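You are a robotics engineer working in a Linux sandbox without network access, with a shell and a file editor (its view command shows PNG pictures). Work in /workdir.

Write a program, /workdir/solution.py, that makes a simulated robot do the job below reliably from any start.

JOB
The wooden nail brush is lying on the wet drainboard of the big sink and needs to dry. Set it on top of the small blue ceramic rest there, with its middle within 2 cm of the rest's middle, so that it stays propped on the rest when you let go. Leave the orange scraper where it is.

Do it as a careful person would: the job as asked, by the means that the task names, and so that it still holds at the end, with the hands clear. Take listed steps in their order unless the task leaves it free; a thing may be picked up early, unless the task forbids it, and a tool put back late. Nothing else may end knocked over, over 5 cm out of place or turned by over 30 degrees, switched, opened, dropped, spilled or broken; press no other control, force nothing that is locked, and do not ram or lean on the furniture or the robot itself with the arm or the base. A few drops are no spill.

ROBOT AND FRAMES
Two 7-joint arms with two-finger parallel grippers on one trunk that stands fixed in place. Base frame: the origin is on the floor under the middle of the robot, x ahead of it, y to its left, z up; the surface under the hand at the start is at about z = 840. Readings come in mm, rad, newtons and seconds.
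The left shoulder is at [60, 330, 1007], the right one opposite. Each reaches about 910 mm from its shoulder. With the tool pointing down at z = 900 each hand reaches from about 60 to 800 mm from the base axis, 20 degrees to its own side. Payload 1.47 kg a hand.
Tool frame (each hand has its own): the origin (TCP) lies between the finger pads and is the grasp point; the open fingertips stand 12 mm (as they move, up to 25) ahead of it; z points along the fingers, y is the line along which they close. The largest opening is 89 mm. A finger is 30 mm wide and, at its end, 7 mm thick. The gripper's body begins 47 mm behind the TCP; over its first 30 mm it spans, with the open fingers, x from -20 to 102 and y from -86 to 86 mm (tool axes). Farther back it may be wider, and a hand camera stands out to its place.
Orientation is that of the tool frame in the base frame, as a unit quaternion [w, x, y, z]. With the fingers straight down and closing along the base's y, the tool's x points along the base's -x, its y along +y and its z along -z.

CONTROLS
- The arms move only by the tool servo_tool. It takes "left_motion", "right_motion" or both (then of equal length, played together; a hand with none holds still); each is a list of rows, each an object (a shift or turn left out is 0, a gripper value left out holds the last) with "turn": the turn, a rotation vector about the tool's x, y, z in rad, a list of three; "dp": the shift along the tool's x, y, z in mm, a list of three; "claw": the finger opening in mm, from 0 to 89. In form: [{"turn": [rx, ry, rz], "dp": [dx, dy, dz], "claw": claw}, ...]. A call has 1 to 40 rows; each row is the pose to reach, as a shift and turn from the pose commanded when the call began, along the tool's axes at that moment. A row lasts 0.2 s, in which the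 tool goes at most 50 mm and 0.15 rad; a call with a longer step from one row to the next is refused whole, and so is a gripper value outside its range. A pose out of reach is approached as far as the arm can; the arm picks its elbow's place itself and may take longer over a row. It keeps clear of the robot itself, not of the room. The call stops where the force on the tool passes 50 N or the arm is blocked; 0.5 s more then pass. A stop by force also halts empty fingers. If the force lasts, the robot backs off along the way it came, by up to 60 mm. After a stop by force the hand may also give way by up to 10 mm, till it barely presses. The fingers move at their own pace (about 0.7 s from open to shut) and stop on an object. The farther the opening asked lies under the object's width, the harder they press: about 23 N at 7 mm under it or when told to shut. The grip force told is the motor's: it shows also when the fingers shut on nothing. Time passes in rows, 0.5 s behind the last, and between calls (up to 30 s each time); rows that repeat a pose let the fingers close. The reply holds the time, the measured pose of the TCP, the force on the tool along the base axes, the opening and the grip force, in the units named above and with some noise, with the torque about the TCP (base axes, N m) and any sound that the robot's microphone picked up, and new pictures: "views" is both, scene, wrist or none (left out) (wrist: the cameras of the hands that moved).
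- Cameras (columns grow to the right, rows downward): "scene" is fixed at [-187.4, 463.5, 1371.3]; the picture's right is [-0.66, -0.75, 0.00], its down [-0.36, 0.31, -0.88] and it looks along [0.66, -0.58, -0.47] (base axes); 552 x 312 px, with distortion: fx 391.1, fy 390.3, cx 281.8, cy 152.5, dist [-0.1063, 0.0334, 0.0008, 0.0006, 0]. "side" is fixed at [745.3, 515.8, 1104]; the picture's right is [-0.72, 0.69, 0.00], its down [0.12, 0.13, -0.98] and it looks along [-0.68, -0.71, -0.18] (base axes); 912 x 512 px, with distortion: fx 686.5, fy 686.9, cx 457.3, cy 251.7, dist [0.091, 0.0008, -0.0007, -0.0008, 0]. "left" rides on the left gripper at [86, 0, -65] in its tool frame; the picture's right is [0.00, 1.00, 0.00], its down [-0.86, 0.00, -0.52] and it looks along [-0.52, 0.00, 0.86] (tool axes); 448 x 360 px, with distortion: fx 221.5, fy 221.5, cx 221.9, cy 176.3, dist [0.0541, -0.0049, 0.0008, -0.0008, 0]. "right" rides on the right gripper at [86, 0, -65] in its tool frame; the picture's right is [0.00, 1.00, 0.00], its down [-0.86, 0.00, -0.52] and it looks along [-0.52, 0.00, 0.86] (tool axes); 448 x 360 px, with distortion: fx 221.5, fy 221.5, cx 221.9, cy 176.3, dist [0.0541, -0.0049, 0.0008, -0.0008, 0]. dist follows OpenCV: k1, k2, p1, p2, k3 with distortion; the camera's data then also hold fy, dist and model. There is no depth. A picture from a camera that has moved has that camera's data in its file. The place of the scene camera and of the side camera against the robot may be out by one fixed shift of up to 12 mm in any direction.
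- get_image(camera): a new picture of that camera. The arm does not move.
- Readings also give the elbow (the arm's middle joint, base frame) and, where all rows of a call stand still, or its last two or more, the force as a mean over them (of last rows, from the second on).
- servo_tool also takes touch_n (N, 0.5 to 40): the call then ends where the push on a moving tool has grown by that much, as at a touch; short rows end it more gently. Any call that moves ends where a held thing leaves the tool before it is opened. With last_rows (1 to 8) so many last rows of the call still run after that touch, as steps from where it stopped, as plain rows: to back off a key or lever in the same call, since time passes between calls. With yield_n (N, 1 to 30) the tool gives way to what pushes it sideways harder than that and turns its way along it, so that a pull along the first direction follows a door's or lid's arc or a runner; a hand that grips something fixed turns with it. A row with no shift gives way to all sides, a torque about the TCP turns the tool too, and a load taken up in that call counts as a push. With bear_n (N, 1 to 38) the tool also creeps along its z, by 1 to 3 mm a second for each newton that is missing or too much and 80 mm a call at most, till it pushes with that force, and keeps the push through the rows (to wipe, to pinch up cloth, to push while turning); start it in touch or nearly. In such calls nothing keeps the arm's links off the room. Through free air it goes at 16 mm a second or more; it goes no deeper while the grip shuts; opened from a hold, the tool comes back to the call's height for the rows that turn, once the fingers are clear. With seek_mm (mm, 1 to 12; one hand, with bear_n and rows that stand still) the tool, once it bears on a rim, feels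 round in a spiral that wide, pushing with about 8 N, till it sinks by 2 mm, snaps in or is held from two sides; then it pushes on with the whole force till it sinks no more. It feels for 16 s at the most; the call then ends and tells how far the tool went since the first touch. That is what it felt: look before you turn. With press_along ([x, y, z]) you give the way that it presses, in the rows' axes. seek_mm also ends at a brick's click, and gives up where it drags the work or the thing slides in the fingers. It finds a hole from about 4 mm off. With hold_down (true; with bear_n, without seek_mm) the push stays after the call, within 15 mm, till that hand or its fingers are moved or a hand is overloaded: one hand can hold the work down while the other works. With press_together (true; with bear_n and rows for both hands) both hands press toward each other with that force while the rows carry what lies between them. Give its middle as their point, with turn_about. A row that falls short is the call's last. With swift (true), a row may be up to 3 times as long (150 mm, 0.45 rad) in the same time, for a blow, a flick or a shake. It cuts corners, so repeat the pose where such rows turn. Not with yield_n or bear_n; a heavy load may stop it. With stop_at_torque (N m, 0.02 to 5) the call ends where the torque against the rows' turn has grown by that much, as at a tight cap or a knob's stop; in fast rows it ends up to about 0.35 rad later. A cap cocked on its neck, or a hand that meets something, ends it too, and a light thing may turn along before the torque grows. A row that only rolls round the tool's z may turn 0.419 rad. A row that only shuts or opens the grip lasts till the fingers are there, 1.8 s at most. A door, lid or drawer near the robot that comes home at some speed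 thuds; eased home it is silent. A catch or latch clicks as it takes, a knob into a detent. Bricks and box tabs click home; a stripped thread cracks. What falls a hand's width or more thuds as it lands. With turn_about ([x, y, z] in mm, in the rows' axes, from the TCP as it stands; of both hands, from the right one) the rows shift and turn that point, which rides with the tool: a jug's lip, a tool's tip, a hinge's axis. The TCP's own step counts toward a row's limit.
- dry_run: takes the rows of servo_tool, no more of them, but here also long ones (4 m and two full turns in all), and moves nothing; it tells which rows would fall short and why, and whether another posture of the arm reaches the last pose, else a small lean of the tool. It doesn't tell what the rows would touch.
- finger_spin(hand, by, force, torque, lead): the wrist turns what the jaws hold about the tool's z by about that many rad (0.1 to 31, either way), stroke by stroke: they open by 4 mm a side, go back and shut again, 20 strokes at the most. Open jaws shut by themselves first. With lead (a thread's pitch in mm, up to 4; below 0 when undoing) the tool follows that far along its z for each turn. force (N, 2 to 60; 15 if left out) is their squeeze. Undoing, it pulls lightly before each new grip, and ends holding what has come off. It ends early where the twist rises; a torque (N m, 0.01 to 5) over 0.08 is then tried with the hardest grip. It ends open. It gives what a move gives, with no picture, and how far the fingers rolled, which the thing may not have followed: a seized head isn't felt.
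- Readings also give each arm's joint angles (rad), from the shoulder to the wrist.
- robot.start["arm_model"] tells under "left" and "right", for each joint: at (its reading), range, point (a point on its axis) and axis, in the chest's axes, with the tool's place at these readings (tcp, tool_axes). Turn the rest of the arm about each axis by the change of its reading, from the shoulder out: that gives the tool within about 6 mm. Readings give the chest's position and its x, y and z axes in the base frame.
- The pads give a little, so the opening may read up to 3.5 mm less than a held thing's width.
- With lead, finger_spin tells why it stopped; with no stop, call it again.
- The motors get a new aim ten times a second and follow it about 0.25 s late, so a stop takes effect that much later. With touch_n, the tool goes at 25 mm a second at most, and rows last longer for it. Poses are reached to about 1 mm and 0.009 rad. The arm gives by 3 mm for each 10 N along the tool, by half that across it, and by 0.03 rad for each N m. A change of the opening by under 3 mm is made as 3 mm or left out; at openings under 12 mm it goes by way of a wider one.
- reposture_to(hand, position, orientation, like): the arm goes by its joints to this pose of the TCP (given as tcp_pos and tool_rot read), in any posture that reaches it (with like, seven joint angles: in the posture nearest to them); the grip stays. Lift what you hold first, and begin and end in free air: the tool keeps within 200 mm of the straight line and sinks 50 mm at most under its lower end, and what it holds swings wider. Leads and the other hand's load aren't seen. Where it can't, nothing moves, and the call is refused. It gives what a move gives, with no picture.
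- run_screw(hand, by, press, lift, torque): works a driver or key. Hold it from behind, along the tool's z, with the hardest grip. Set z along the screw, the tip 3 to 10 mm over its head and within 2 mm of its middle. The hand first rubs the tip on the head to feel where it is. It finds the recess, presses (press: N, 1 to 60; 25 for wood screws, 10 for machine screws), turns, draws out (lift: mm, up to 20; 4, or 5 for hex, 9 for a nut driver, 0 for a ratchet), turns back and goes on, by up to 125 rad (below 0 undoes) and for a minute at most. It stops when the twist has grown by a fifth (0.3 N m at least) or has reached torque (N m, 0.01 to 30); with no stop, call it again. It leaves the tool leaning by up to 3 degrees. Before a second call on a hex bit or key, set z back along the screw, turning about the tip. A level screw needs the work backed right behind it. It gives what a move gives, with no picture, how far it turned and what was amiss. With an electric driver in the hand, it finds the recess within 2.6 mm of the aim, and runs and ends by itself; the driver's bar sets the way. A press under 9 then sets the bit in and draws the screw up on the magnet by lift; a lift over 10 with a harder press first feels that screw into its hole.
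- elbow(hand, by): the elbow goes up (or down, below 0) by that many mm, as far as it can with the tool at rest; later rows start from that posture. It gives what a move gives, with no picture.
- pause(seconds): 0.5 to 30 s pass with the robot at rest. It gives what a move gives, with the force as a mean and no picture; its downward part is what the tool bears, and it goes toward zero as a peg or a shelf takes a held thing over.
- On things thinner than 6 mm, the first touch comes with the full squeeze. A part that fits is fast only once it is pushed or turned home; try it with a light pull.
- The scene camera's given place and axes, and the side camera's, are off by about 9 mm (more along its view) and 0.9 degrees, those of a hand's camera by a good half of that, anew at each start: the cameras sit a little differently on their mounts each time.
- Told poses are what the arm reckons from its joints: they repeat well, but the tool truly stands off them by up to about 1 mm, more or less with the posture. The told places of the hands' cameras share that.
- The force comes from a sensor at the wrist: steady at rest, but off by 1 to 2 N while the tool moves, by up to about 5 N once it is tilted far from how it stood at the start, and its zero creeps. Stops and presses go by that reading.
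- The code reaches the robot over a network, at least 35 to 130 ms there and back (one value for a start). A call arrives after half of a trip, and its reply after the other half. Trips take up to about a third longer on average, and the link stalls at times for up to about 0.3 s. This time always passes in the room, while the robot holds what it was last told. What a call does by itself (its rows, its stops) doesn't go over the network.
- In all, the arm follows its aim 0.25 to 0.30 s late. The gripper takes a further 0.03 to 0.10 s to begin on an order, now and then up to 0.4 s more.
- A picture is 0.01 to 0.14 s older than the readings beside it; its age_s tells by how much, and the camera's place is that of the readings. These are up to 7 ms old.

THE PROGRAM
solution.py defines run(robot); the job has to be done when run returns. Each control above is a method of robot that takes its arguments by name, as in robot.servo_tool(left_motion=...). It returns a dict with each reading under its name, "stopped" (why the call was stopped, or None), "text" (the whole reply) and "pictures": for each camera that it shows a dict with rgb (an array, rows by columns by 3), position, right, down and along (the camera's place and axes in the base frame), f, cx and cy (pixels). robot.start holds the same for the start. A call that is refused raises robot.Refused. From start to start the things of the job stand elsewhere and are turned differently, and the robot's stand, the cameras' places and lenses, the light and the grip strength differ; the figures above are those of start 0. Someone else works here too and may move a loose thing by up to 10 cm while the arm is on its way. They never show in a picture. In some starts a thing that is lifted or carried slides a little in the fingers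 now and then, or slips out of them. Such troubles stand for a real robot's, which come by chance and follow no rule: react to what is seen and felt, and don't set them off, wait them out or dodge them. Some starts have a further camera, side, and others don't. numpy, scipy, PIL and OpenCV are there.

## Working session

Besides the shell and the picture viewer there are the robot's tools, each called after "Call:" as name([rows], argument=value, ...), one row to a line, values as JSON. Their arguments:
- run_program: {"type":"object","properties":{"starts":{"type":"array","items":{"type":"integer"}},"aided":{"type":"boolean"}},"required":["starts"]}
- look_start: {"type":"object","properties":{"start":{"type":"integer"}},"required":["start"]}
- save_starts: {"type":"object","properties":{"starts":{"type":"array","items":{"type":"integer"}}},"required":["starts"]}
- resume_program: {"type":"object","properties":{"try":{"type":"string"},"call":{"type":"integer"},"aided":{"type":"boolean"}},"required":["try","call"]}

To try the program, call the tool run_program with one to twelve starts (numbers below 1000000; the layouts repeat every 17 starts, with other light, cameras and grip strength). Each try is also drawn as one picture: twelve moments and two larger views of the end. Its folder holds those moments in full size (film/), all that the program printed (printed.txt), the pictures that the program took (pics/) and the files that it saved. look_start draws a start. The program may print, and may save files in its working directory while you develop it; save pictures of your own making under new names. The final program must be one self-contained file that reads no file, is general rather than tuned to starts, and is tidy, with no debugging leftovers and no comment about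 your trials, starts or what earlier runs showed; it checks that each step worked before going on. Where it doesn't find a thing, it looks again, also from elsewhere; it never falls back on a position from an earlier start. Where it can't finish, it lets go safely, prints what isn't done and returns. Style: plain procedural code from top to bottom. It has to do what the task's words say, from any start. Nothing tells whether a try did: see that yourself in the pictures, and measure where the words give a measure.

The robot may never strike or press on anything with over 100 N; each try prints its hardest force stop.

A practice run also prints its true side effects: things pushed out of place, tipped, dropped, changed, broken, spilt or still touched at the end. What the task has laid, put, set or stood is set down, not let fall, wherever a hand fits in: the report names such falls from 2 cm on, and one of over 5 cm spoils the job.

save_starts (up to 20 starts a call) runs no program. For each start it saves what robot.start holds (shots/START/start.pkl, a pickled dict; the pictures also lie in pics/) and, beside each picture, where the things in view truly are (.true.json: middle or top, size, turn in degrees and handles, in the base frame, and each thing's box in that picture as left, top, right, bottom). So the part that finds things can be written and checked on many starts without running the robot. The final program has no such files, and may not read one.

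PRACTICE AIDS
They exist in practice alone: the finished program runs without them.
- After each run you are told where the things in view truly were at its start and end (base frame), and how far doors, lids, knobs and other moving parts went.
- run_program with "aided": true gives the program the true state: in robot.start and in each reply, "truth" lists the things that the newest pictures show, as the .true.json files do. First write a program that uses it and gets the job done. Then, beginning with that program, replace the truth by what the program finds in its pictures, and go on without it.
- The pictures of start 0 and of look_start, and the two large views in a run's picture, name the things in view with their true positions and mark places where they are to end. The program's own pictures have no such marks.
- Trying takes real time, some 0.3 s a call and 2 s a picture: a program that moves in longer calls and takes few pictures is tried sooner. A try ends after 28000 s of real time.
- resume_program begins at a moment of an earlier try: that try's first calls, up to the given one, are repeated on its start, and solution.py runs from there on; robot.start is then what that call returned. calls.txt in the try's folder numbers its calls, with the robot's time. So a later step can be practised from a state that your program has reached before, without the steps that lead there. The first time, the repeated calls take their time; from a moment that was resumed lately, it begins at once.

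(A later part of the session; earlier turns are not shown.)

View /workdir/v/ma.png

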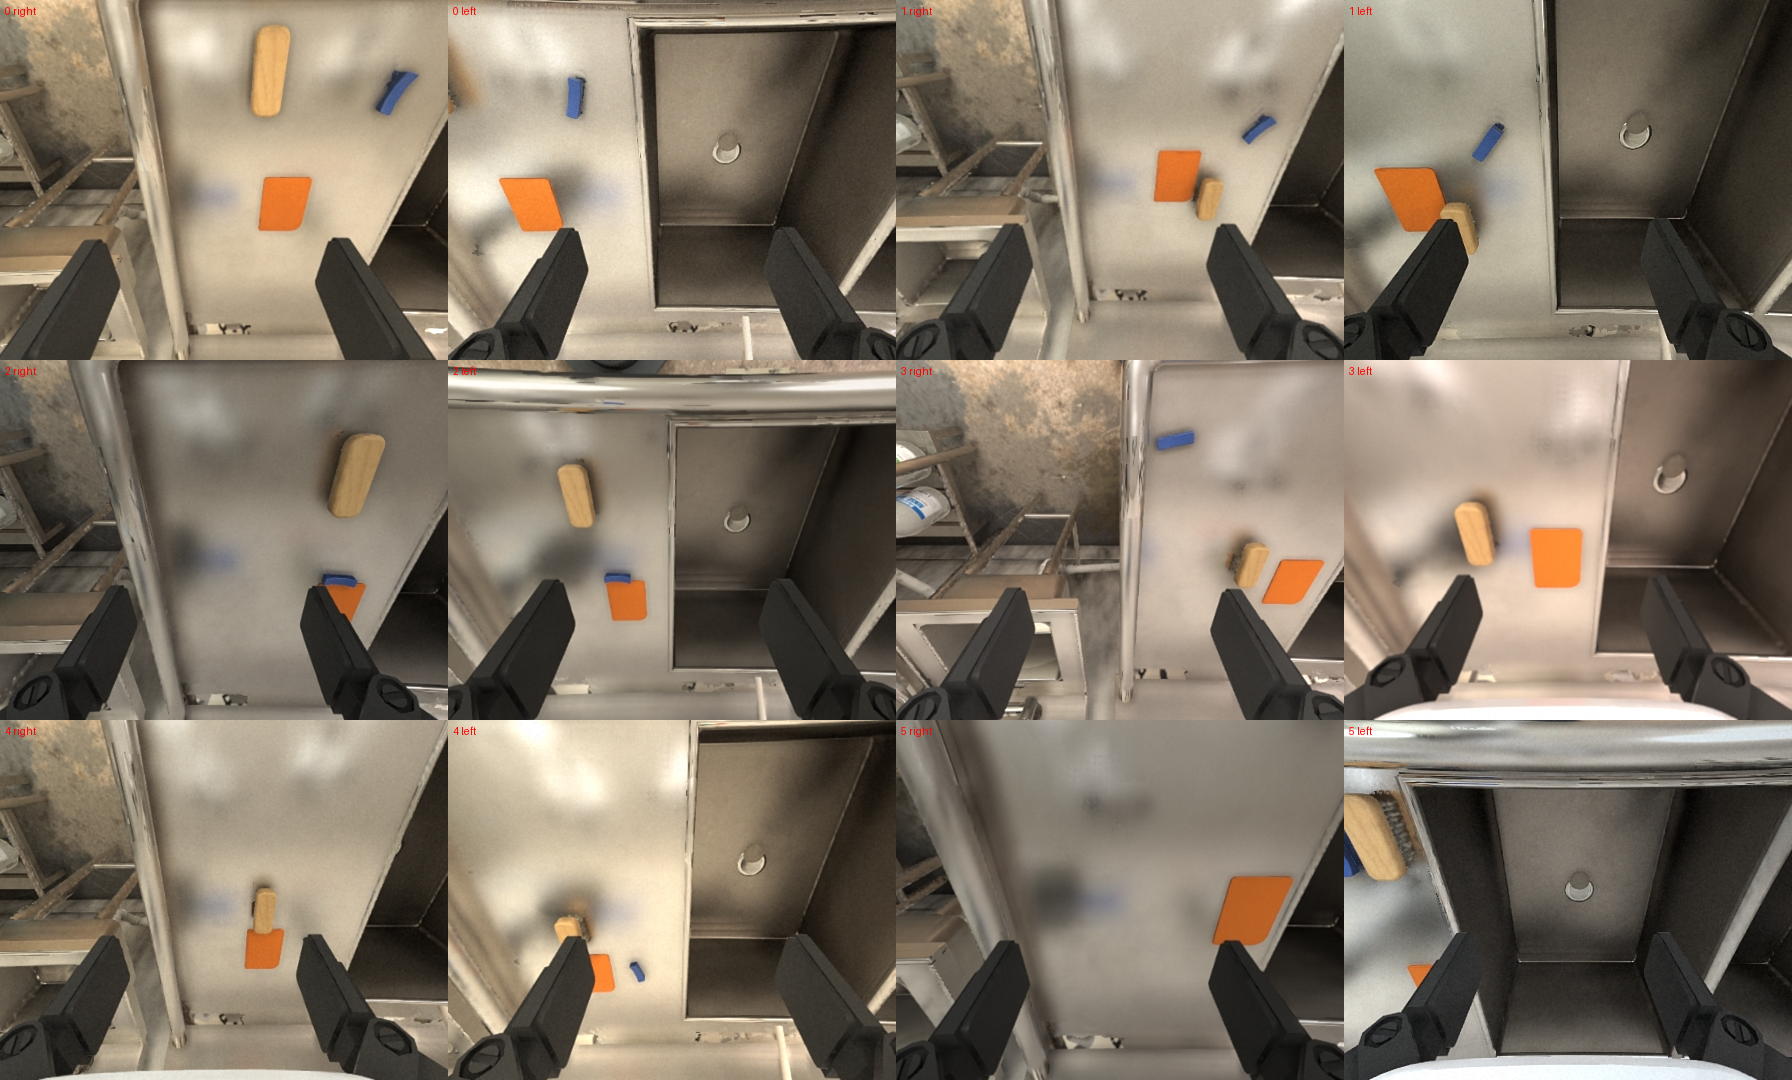

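View /workdir/v/mb.png

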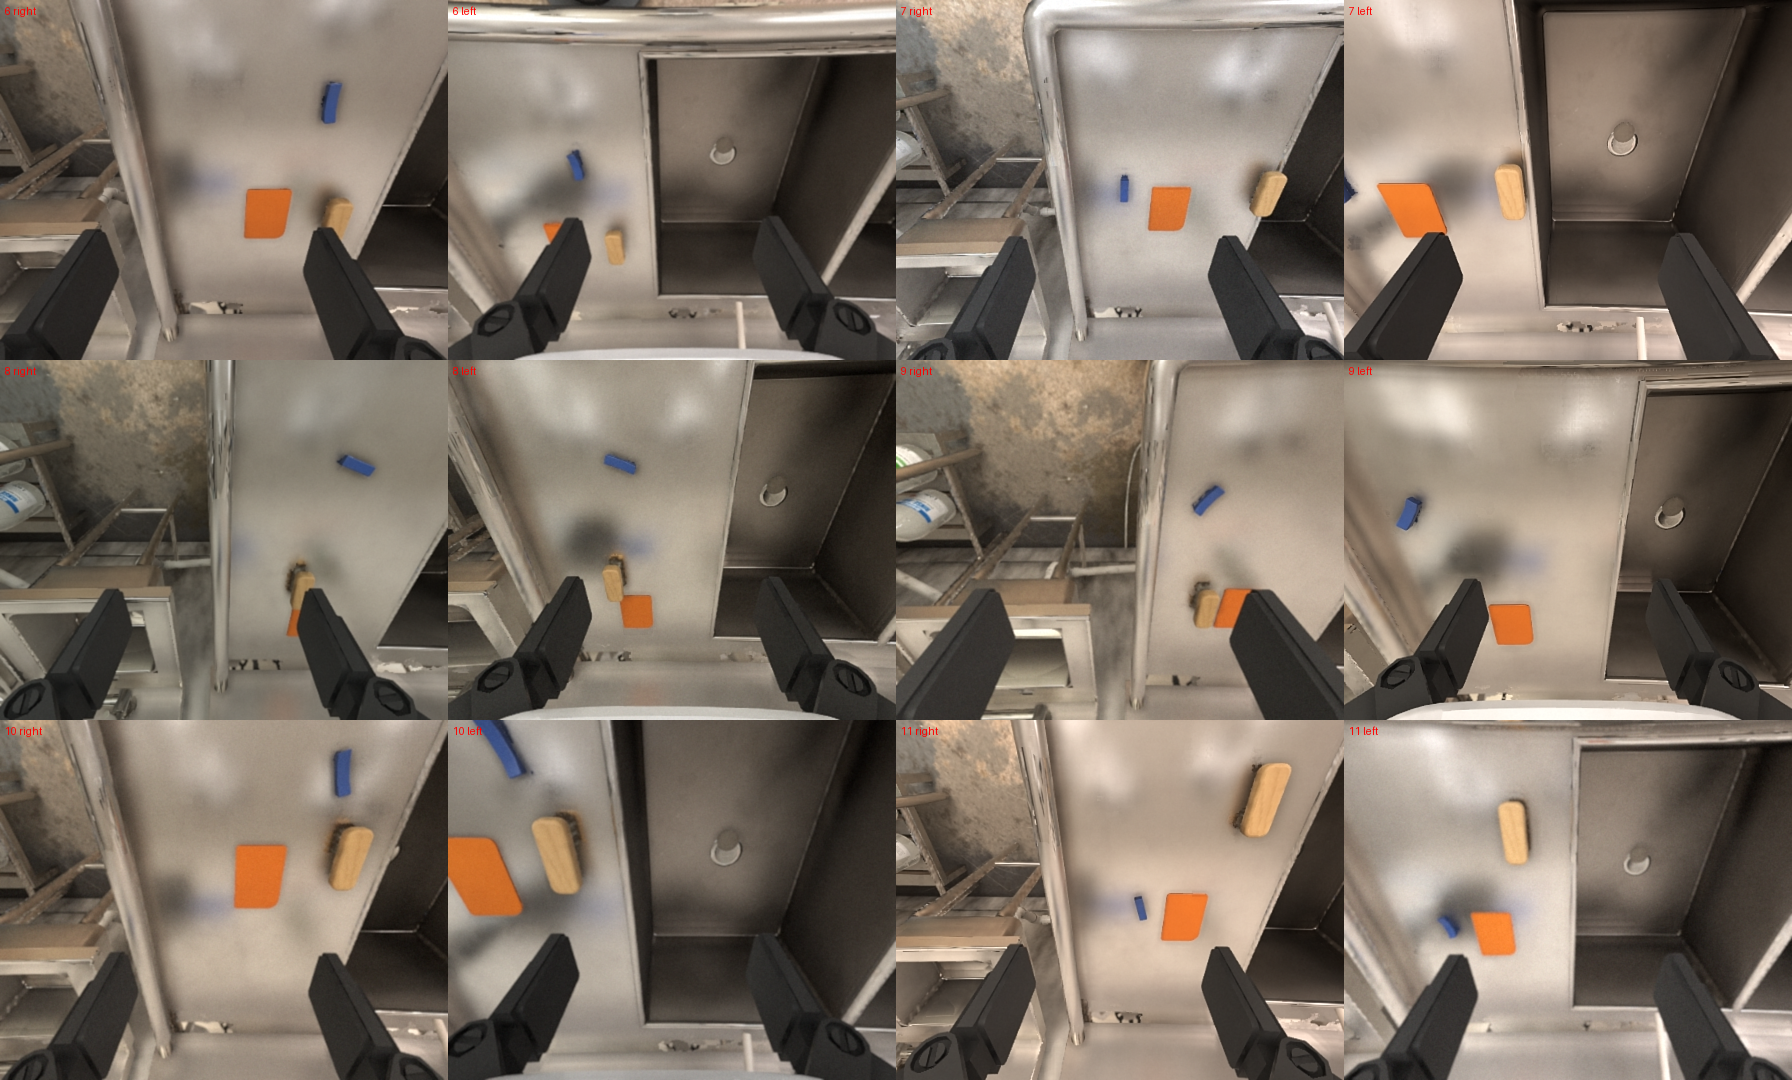

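View /workdir/v/mc.png

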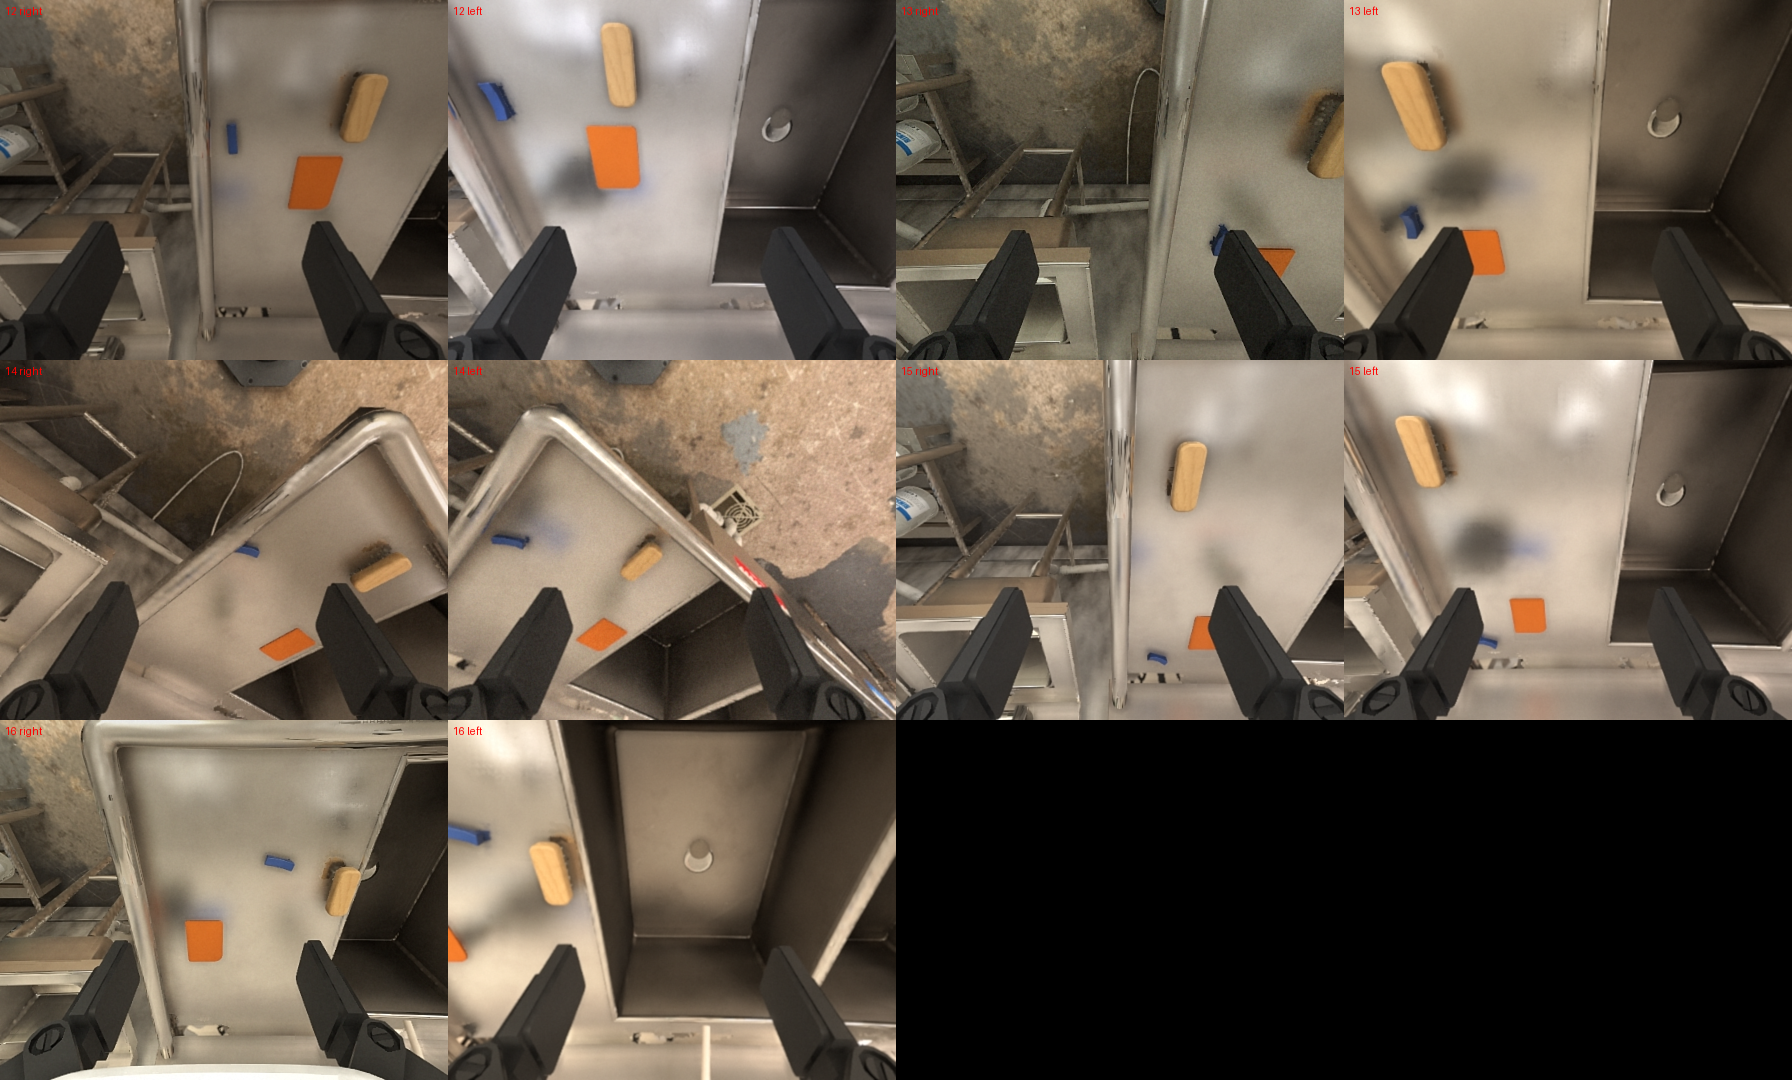

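View /workdir/v/ms.png

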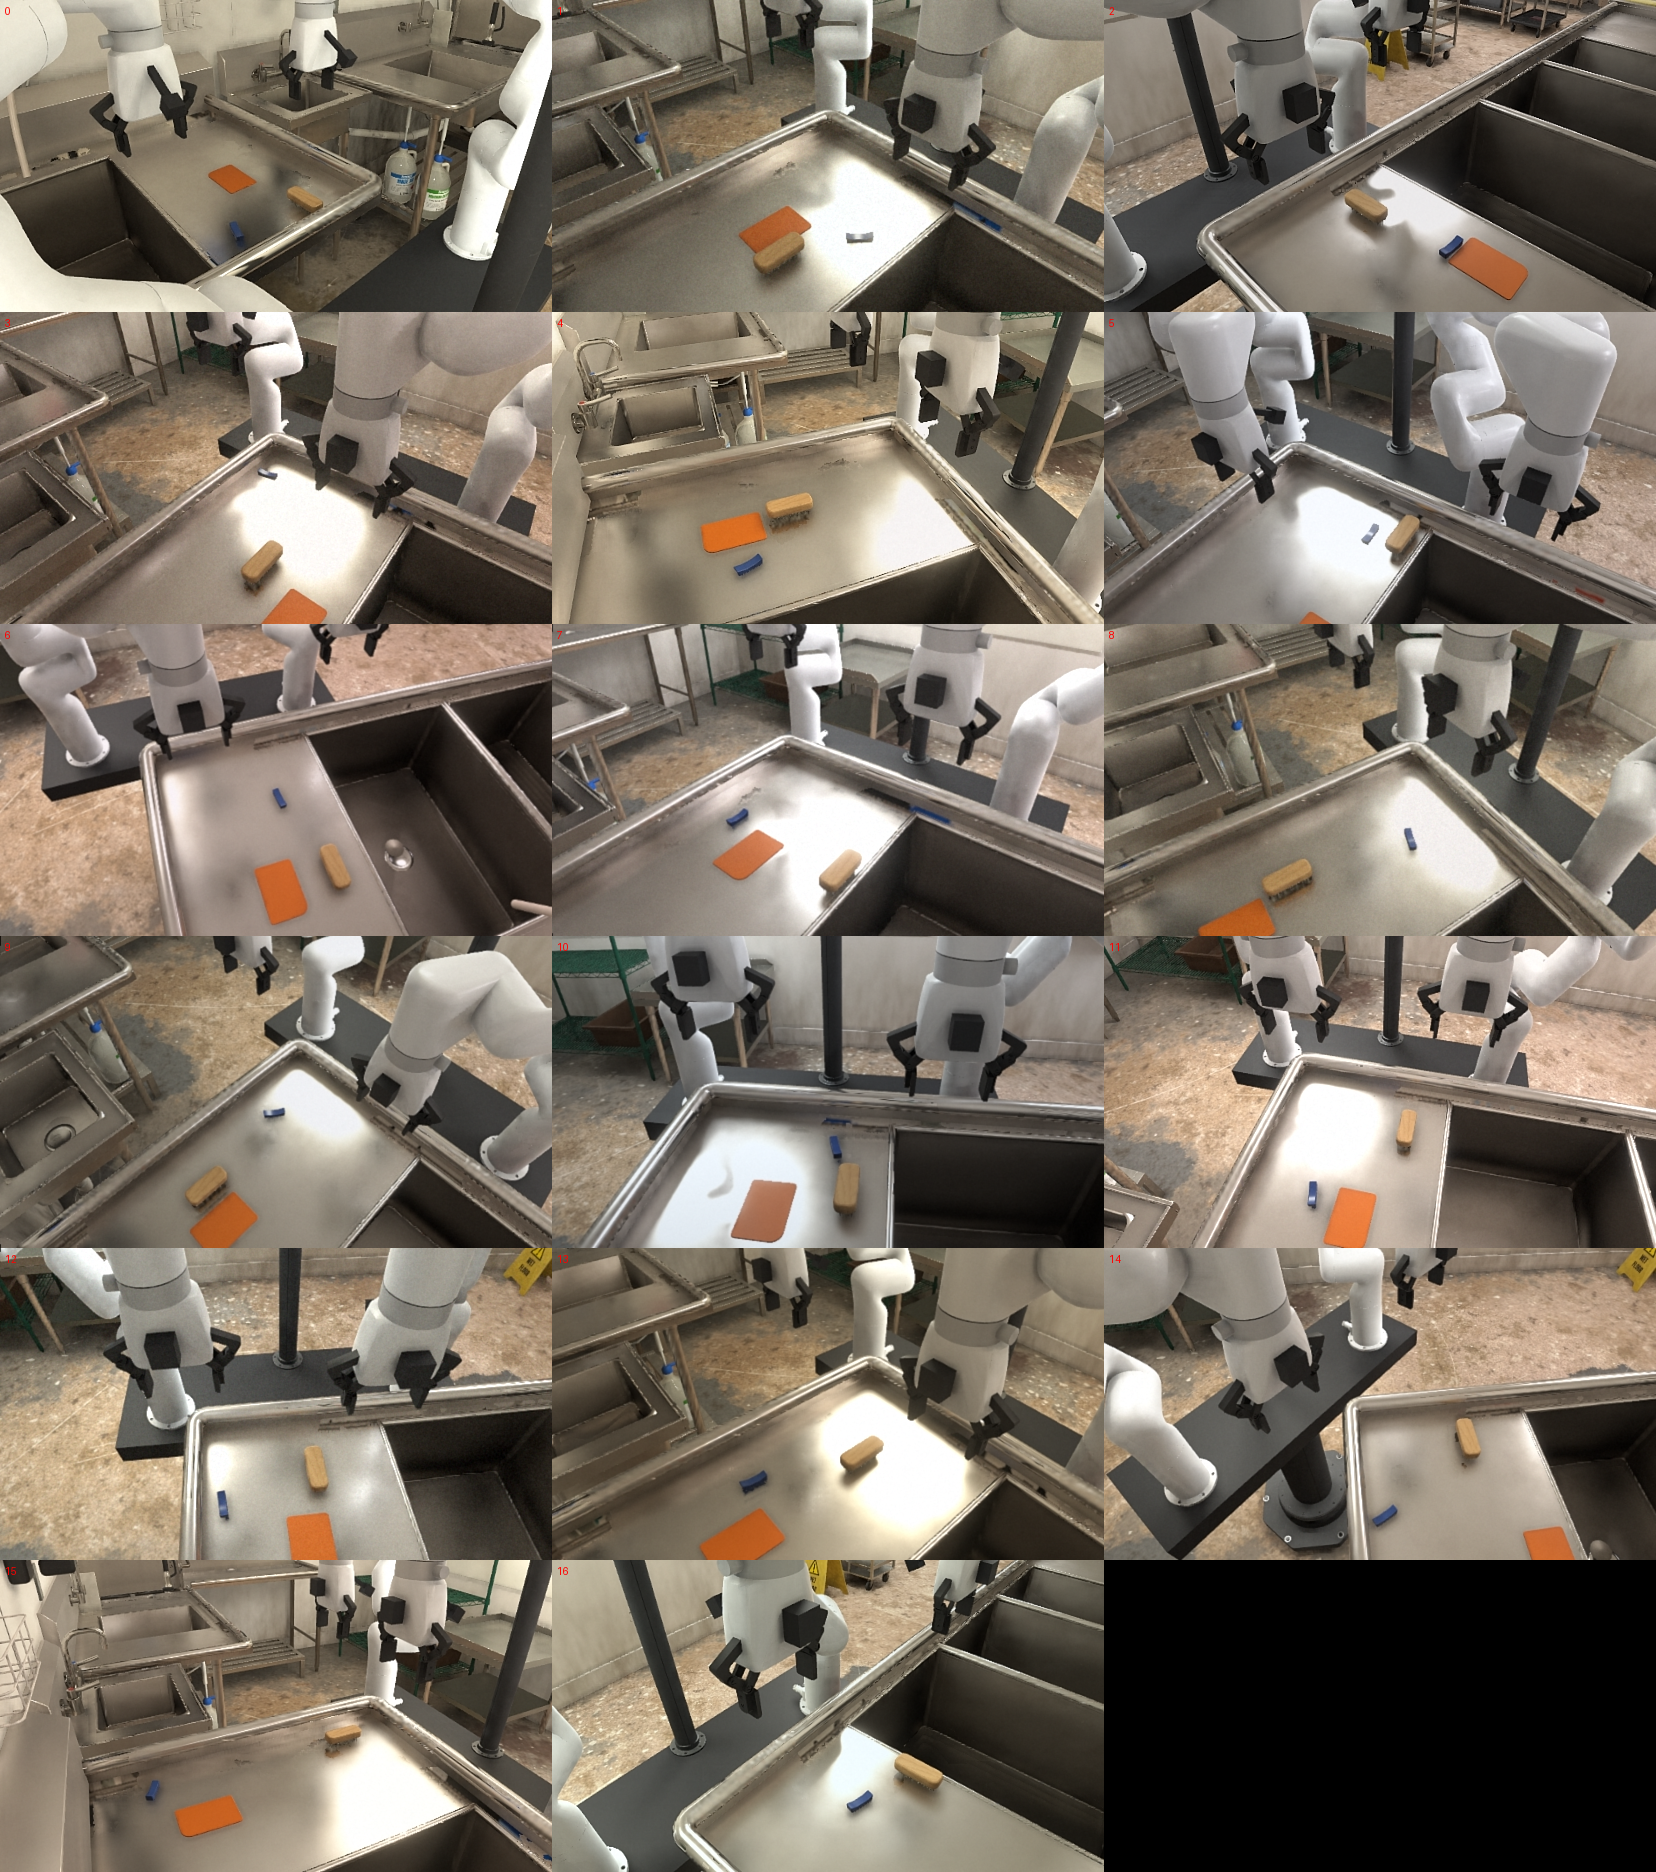

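```bash
cd /workdir; python3 - <<E
from PIL import Image, ImageDraw
import json
for nm,out in (('chopstick rest','r'),('nail brush','b')):
    W=Image.new('RGB',(300*6,240*3))
    for i in range(17):
        d=json.load(open(f'shots/{i}/pics/000_side.true.json'))
        for t in d['things']:
            if t['name']==nm:
                l,tp,r,b=t['box']; cx,cy=(l+r)/2,(tp+b)/2; h=max(r-l,(b-tp)*1.25)*.65
                im=Image.open(f'shots/{i}/pics/000_side.png').convert('RGB').crop((int(cx-h),int(cy-h*.8),int(cx+h),int(cy+h*.8))).resize((300,240),Image.BICUBIC)
                ImageDraw.Draw(im).text((5,5),f'{i}',fill=(255,0,0))
                W.paste(im,(i%6*300,i//6*240))
    W.save(f'v/z{out}.png')
E
```

```text
(no output)
```

View /workdir/v/zr.png

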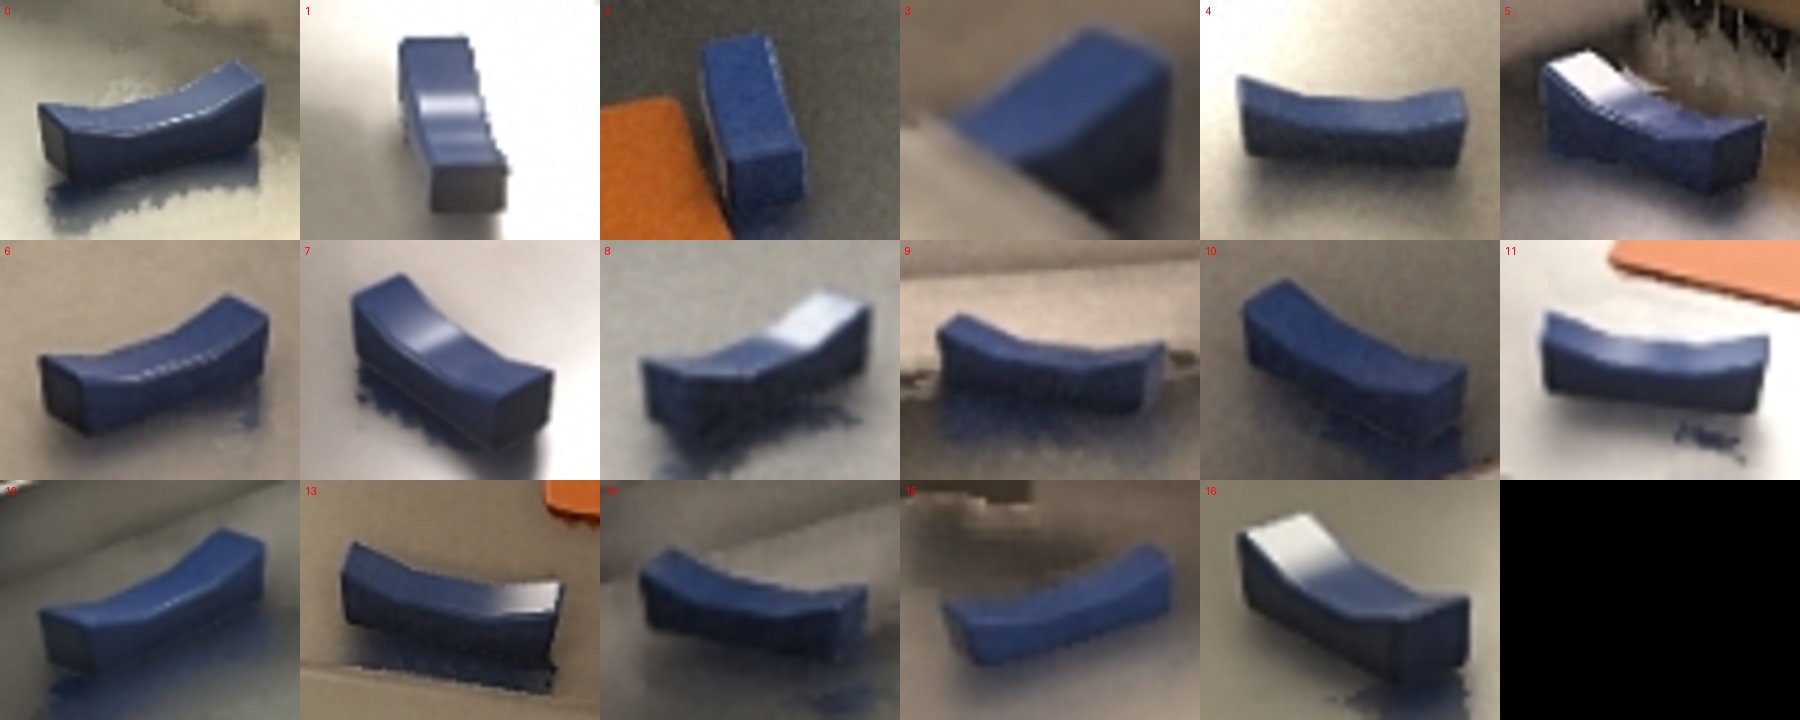

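View /workdir/v/zb.png

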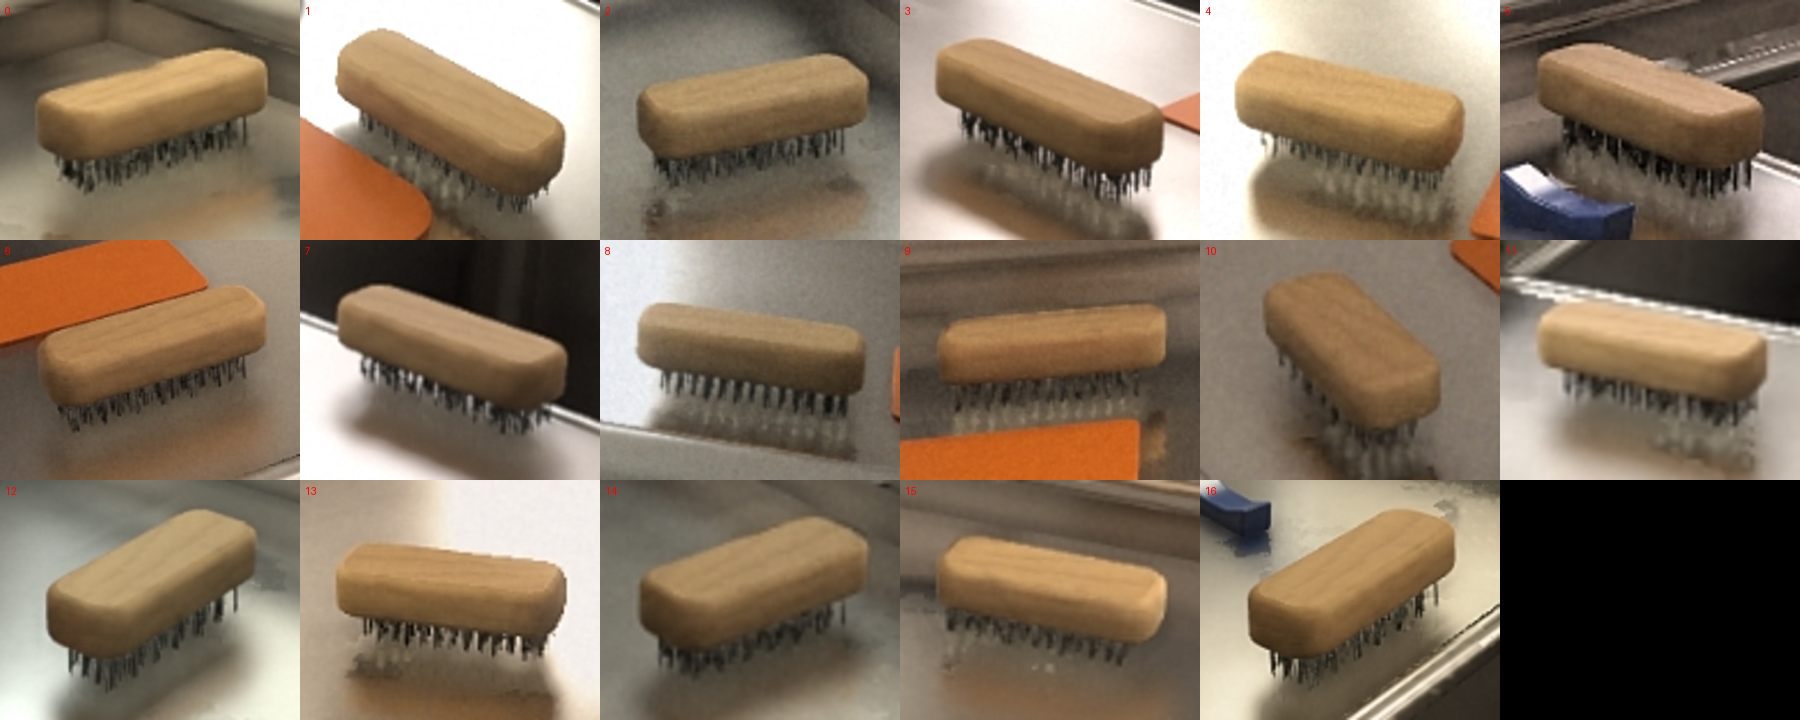

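```bash
cd /workdir; cat > dev.py <<'E'
import pickle, json, glob, numpy as np, cv2
def load(i): return pickle.load(open(f'/workdir/shots/{i}/start.pkl','rb'))
def truth(i):
    T={}
    for f in glob.glob(f'/workdir/shots/{i}/pics/*.true.json'):
        for t in json.load(open(f))['things']: T[t['name']]=t
    return T
def proj(p,P):
    Q=(np.asarray(P,float)-p['position'])@np.array([p['right'],p['down'],p['along']]).T
    x,y=Q[...,0]/Q[...,2],Q[...,1]/Q[...,2]; k1,k2,p1,p2,k3=p.get('dist',[0]*5); r=x*x+y*y
    g=1+k1*r+k2*r*r+k3*r**3
    u=np.stack([p['f']*(x*g+2*p1*x*y+p2*(r+2*x*x))+p['cx'],p.get('fy',p['f'])*(y*g+p1*(r+2*y*y)+2*p2*x*y)+p['cy']],-1)
    u[(Q[...,2]<10)|(r>2.5)]=-1e4
    return u
def ortho(p,z=840,x0=150,x1=950,y0=-350,y1=350,s=2):
    X,Y=np.meshgrid(np.arange(x1,x0,-s),np.arange(y1,y0,-s),indexing='ij')
    u=proj(p,np.stack([X,Y,X*0+z],-1)).astype(np.float32)
    return cv2.remap(p['rgb'],u[...,0],u[...,1],cv2.INTER_LINEAR)
E
python3 - <<'E'
from dev import *
rows=[]
for i in (0,3,5,12,14,15):
    s=load(i); r=[]
    for c in ('right','left','scene'):
        o=ortho(s['pictures'][c],s=2).copy()
        for x in range(200,950,100): cv2.line(o,(0,(950-x)//2),(8,(950-x)//2),(0,255,0)); cv2.putText(o,str(x),(10,(950-x)//2+4),0,.35,(0,255,0))
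        for y in range(-300,350,100): cv2.line(o,((350-y)//2,0),((350-y)//2,8),(0,255,0)); cv2.putText(o,str(y),((350-y)//2-10,20),0,.35,(0,255,0))
        cv2.putText(o,f'{i} {c}',(100,390),0,.5,(255,0,0))
        r.append(o)
    rows.append(np.hstack(r))
cv2.imwrite('v/o.png',np.vstack([np.hstack(rows[k:k+2]) for k in (0,2,4)])[...,::-1])
for i in range(17):
    s=load(i); print(i,s['left_joint angles'],s['right_joint angles'],s['left_tool_rot'],s['right_tool_rot'],[ (c,p['rgb'].shape[:2],p['f'],p.get('model')) for c,p in s['pictures'].items() if c in('left','right')])
E
```

```text
0 [1.447, -0.862, -0.744, 2.096, -0.55, 1.728, -2.33] [0.812, -0.271, -0.148, 1.936, -0.04, 1.475, -2.47] [0.001, 0.0, 1.0, 0.0] [0.0, 0.0, 1.0, 0.0] [('right', (360, 448), 221.5, 'radial'), ('left', (360, 448), 221.5, 'radial')]
1 [1.424, -0.766, -0.815, 2.189, -0.529, 1.538, -2.353] [0.841, -0.237, -0.171, 1.745, -0.04, 1.63, -2.47] [0.001, 0.0, 1.0, -0.001] [0.0, 0.0, 1.0, 0.0] [('right', (360, 448), 221.5, 'radial'), ('left', (360, 448), 221.5, 'radial')]
2 [1.15, -0.705, -0.454, 2.115, -0.288, 1.674, -2.381] [0.703, -0.232, -0.037, 2.019, -0.009, 1.354, -2.471] [0.0, 0.002, 1.0, -0.001] [0.0, 0.001, 1.0, 0.0] [('right', (360, 448), 221.5, 'radial'), ('left', (360, 448), 221.5, 'radial')]
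3 [1.438, -0.365, -0.85, 2.018, -0.278, 1.379, -2.466] [1.119, -0.663, -0.433, 2.072, -0.262, 1.684, -2.402] [0.0, 0.0, 1.0, 0.0] [-0.001, 0.0, 1.0, 0.001] [('right', (360, 448), 221.5, 'radial'), ('left', (360, 448), 221.5, 'radial')]
4 [1.016, -0.613, -0.38, 2.131, -0.215, 1.588, -2.445] [0.717, -0.201, -0.047, 1.759, -0.009, 1.583, -2.471] [0.0, 0.0, 1.0, 0.0] [0.0, 0.0, 1.0, 0.0] [('right', (360, 448), 221.5, 'radial'), ('left', (360, 448), 221.5, 'radial')]
5 [-0.979, -0.838, 0.34, 2.443, 0.253, 1.51, 2.379] [0.579, 0.195, 0.157, 1.585, -0.03, 1.365, -2.402] [0.0, 0.0, 1.0, -0.002] [0.0, 0.0, 1.0, 0.0] [('right', (360, 448), 221.5, 'radial'), ('left', (360, 448), 221.5, 'radial')]
6 [0.963, -0.766, -0.506, 2.075, -0.347, 1.754, -2.625] [0.459, 0.12, 0.218, 1.515, -0.026, 1.511, -2.464] [0.0, 0.0, 1.0, 0.0] [0.0, 0.0, 1.0, 0.0] [('right', (360, 448), 221.5, 'radial'), ('left', (360, 448), 221.5, 'radial')]
7 [1.466, -0.702, -0.806, 2.068, -0.487, 1.599, -2.361] [1.007, -0.386, -0.337, 1.868, -0.127, 1.639, -2.456] [0.001, 0.0, 1.0, 0.0] [0.001, 0.0, 1.0, -0.001] [('right', (360, 448), 221.5, 'radial'), ('left', (360, 448), 221.5, 'radial')]
8 [1.121, -0.464, -0.421, 1.887, -0.185, 1.682, -2.423] [1.075, -0.414, -0.386, 1.909, -0.155, 1.616, -2.433] [0.0, 0.0, 1.0, 0.0] [0.002, -0.002, 1.0, 0.0] [('right', (360, 448), 221.5, 'radial'), ('left', (360, 448), 221.5, 'radial')]
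9 [0.75, -0.25, -0.086, 2.009, -0.021, 1.381, -2.471] [1.319, -0.819, -0.658, 2.021, -0.476, 1.798, -2.423] [0.0, 0.0, 1.0, 0.0] [-0.001, 0.0, 1.0, -0.001] [('right', (360, 448), 221.5, 'radial'), ('left', (360, 448), 221.5, 'radial')]
10 [1.353, -0.665, -0.78, 2.166, -0.452, 1.494, -2.416] [0.791, -0.251, -0.124, 1.874, -0.033, 1.517, -2.47] [0.0, 0.001, 1.0, 0.0] [0.001, 0.001, 1.0, -0.001] [('right', (360, 448), 221.5, 'radial'), ('left', (360, 448), 221.5, 'radial')]
11 [1.173, -0.639, -0.452, 1.995, -0.267, 1.728, -2.382] [0.719, -0.204, -0.054, 1.74, -0.01, 1.604, -2.475] [0.0, 0.0, 1.0, 0.0] [0.0, 0.0, 1.0, 0.0] [('right', (360, 448), 221.5, 'radial'), ('left', (360, 448), 221.5, 'radial')]
12 [0.602, -0.175, 0.073, 1.765, 0.012, 1.55, -2.468] [1.117, -0.668, -0.431, 2.077, -0.264, 1.682, -2.402] [0.0, 0.0, 1.0, 0.0] [-0.001, 0.001, 1.0, 0.0] [('right', (360, 448), 221.5, 'radial'), ('left', (360, 448), 221.5, 'radial')]
13 [1.419, -0.457, -0.831, 2.051, -0.337, 1.419, -2.447] [1.306, -0.714, -0.756, 2.203, -0.466, 1.51, -2.423] [0.0, 0.0, 1.0, 0.0] [-0.001, 0.001, 1.0, 0.0] [('right', (360, 448), 221.5, 'radial'), ('left', (360, 448), 221.5, 'radial')]
14 [0.881, -0.44, -0.26, 1.953, -0.11, 1.614, -2.501] [1.065, -0.529, -0.4, 2.049, -0.199, 1.585, -2.431] [0.0, 0.0, 1.0, 0.0] [0.001, -0.001, 1.0, 0.0] [('right', (360, 448), 221.5, 'radial'), ('left', (360, 448), 221.5, 'radial')]
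15 [0.757, -0.295, -0.122, 1.852, -0.035, 1.581, -2.501] [1.1, -0.621, -0.431, 2.119, -0.246, 1.599, -2.407] [0.0, 0.0, 1.0, 0.0] [0.0, 0.001, 1.0, 0.0] [('right', (360, 448), 221.5, 'radial'), ('left', (360, 448), 221.5, 'radial')]
16 [-0.88, -0.703, 0.525, 2.169, 0.33, 1.604, 2.69] [0.7, -0.283, 0.113, 1.829, 0.031, 1.592, -2.332] [-0.001, 0.0, 1.0, 0.0] [0.001, 0.0, 1.0, 0.0] [('right', (360, 448), 221.5, 'radial'), ('left', (360, 448), 221.5, 'radial')]
```

View /workdir/v/o.png

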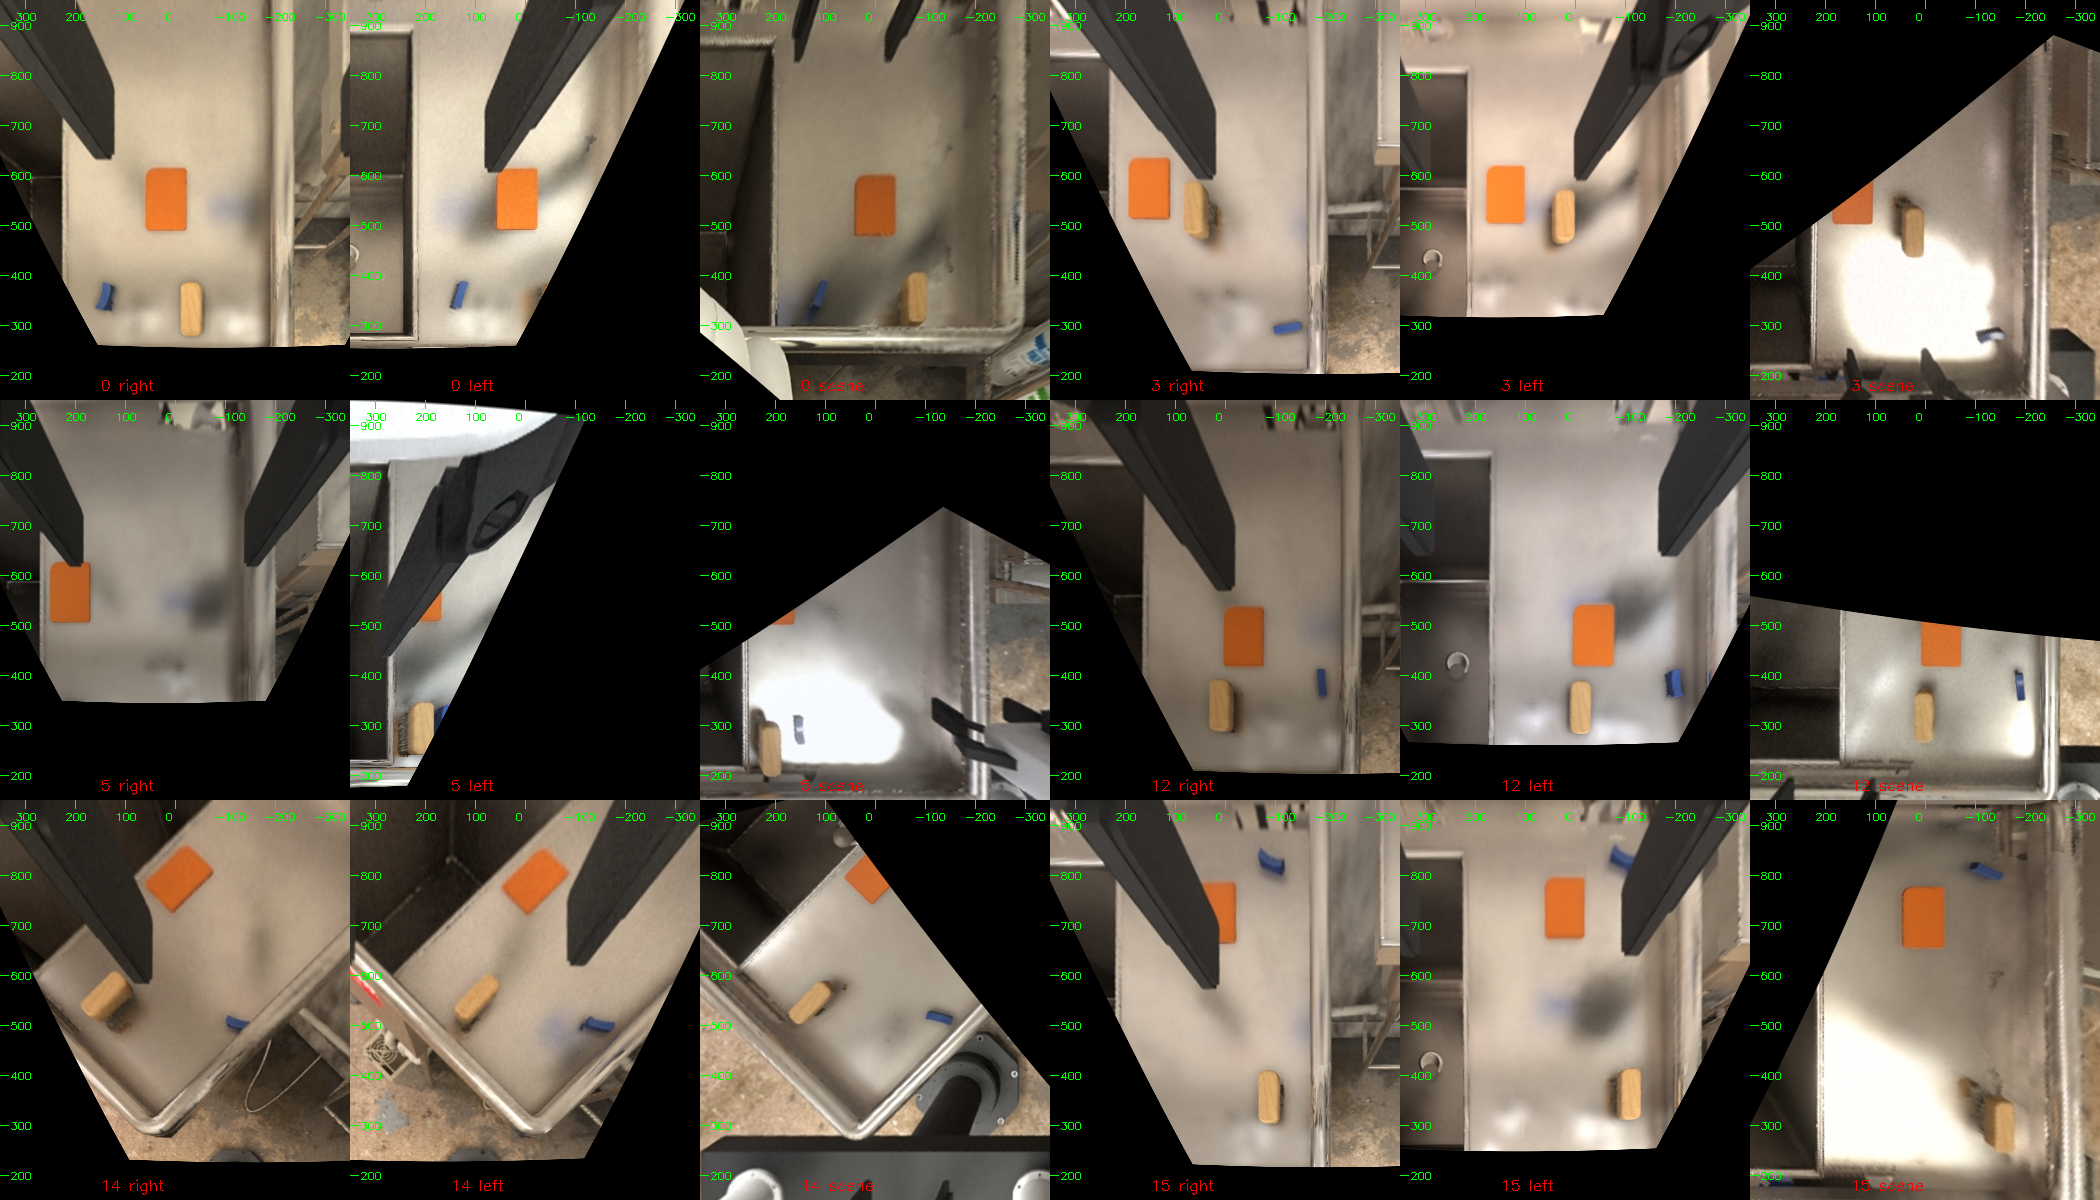

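```bash
cd /workdir; cat > lib0.py <<'E'
import numpy as np, pickle
from scipy.spatial.transform import Rotation as Rot
S={}
def pose(h):
    r=S['r']; q=r[h+'_tool_rot']
    return np.array(r[h+'_tcp_pos'],float), Rot.from_quat([q[1],q[2],q[3],q[0]]).as_matrix()
def down(yaw,tilt=0):
    return (Rot.from_euler('z',yaw,degrees=True)*Rot.from_euler('y',180-tilt,degrees=True)).as_matrix()
def move(robot,h,p,R=None,claw=None,step=35,**k):
    p0,R0=pose(h)
    if R is None: R=R0
    dp=R0.T@(np.array(p,float)-p0); rv=Rot.from_matrix(R0.T@R).as_rotvec()
    n=int(min(40,max(1,np.ceil(np.linalg.norm(dp)/step),np.ceil(np.linalg.norm(rv)/.13))))
    rows=[dict(dp=(dp*i/n).tolist(),turn=(rv*i/n).tolist()) for i in range(1,n+1)]
    if claw is not None:
        for r in rows: r['claw']=claw
    S['r']=robot.servo_tool(**{h+'_motion':rows},**k)
    return S['r']
E
cat lib0.py > solution.py; cat >> solution.py <<'E'
def run(robot):
    S['r']=robot.start
    h='right'
    r=move(robot,'left',[300,420,1100]); print(r['text'])
    p0,R0=pose(h)
    for rows in ([dict(turn=[0,0,1.5])],[dict(turn=[0,0,-1.5])],[dict(dp=[-500,0,200])],[dict(turn=[0,0,3.0]),dict(turn=[0,0,-3.0])]):
        d=robot.dry_run(right_motion=rows); print({k:v for k,v in d.items() if k not in ('arm_model',)})
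    move(robot,h,[440,-100,980],down(0),claw=0)
    r=move(robot,h,[440,-100,880],claw=0)
    r=move(robot,h,[440,-100,840],touch_n=3,step=3,views='both'); print(r['text'])
    zt=r['right_tcp_pos'][2]
    for dz in (5,20,35,50):
        move(robot,h,[440,-130,zt+dz],down(0))
        r=move(robot,h,[440,-190,zt+dz],touch_n=3,step=2); print('side',dz,r['right_tcp_pos'],r['stopped'],r['right_force'])
        move(robot,h,[440,-130,zt+dz])
    move(robot,h,[440,-130,zt+95])
    for y in (-160,-175,-190,-205,-220):
        move(robot,h,[440,y,zt+95],down(0))
        r=move(robot,h,[440,y,zt+20],touch_n=3,step=2); print('top',y,r['right_tcp_pos'],r['right_tcp_pos'][2]-zt,r['stopped'],r['right_force'])
        move(robot,h,[440,y,zt+95])
    move(robot,h,[440,60,zt+95],down(0))
    for c in (89,60,45,36):
        move(robot,h,[440,60,900],down(0),claw=c)
        robot.pause(seconds=1)
        r=move(robot,h,[440,60,835],touch_n=3,step=2); print('claw',c,r['right_tcp_pos'],r['right_gripper_width'],r['stopped'])
    move(robot,h,[500,200,960],down(45))
    for c in (89,60,45,36):
        move(robot,h,[500,200,960],down(45),claw=c)
        robot.pause(seconds=1)
        r=robot.get_image(camera='side'); print(r.keys()); pickle.dump((S['r'],r),open(f'side{c}.pkl','wb'))
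        r=robot.get_image(camera='right')
E
```

```text
(no output)
```

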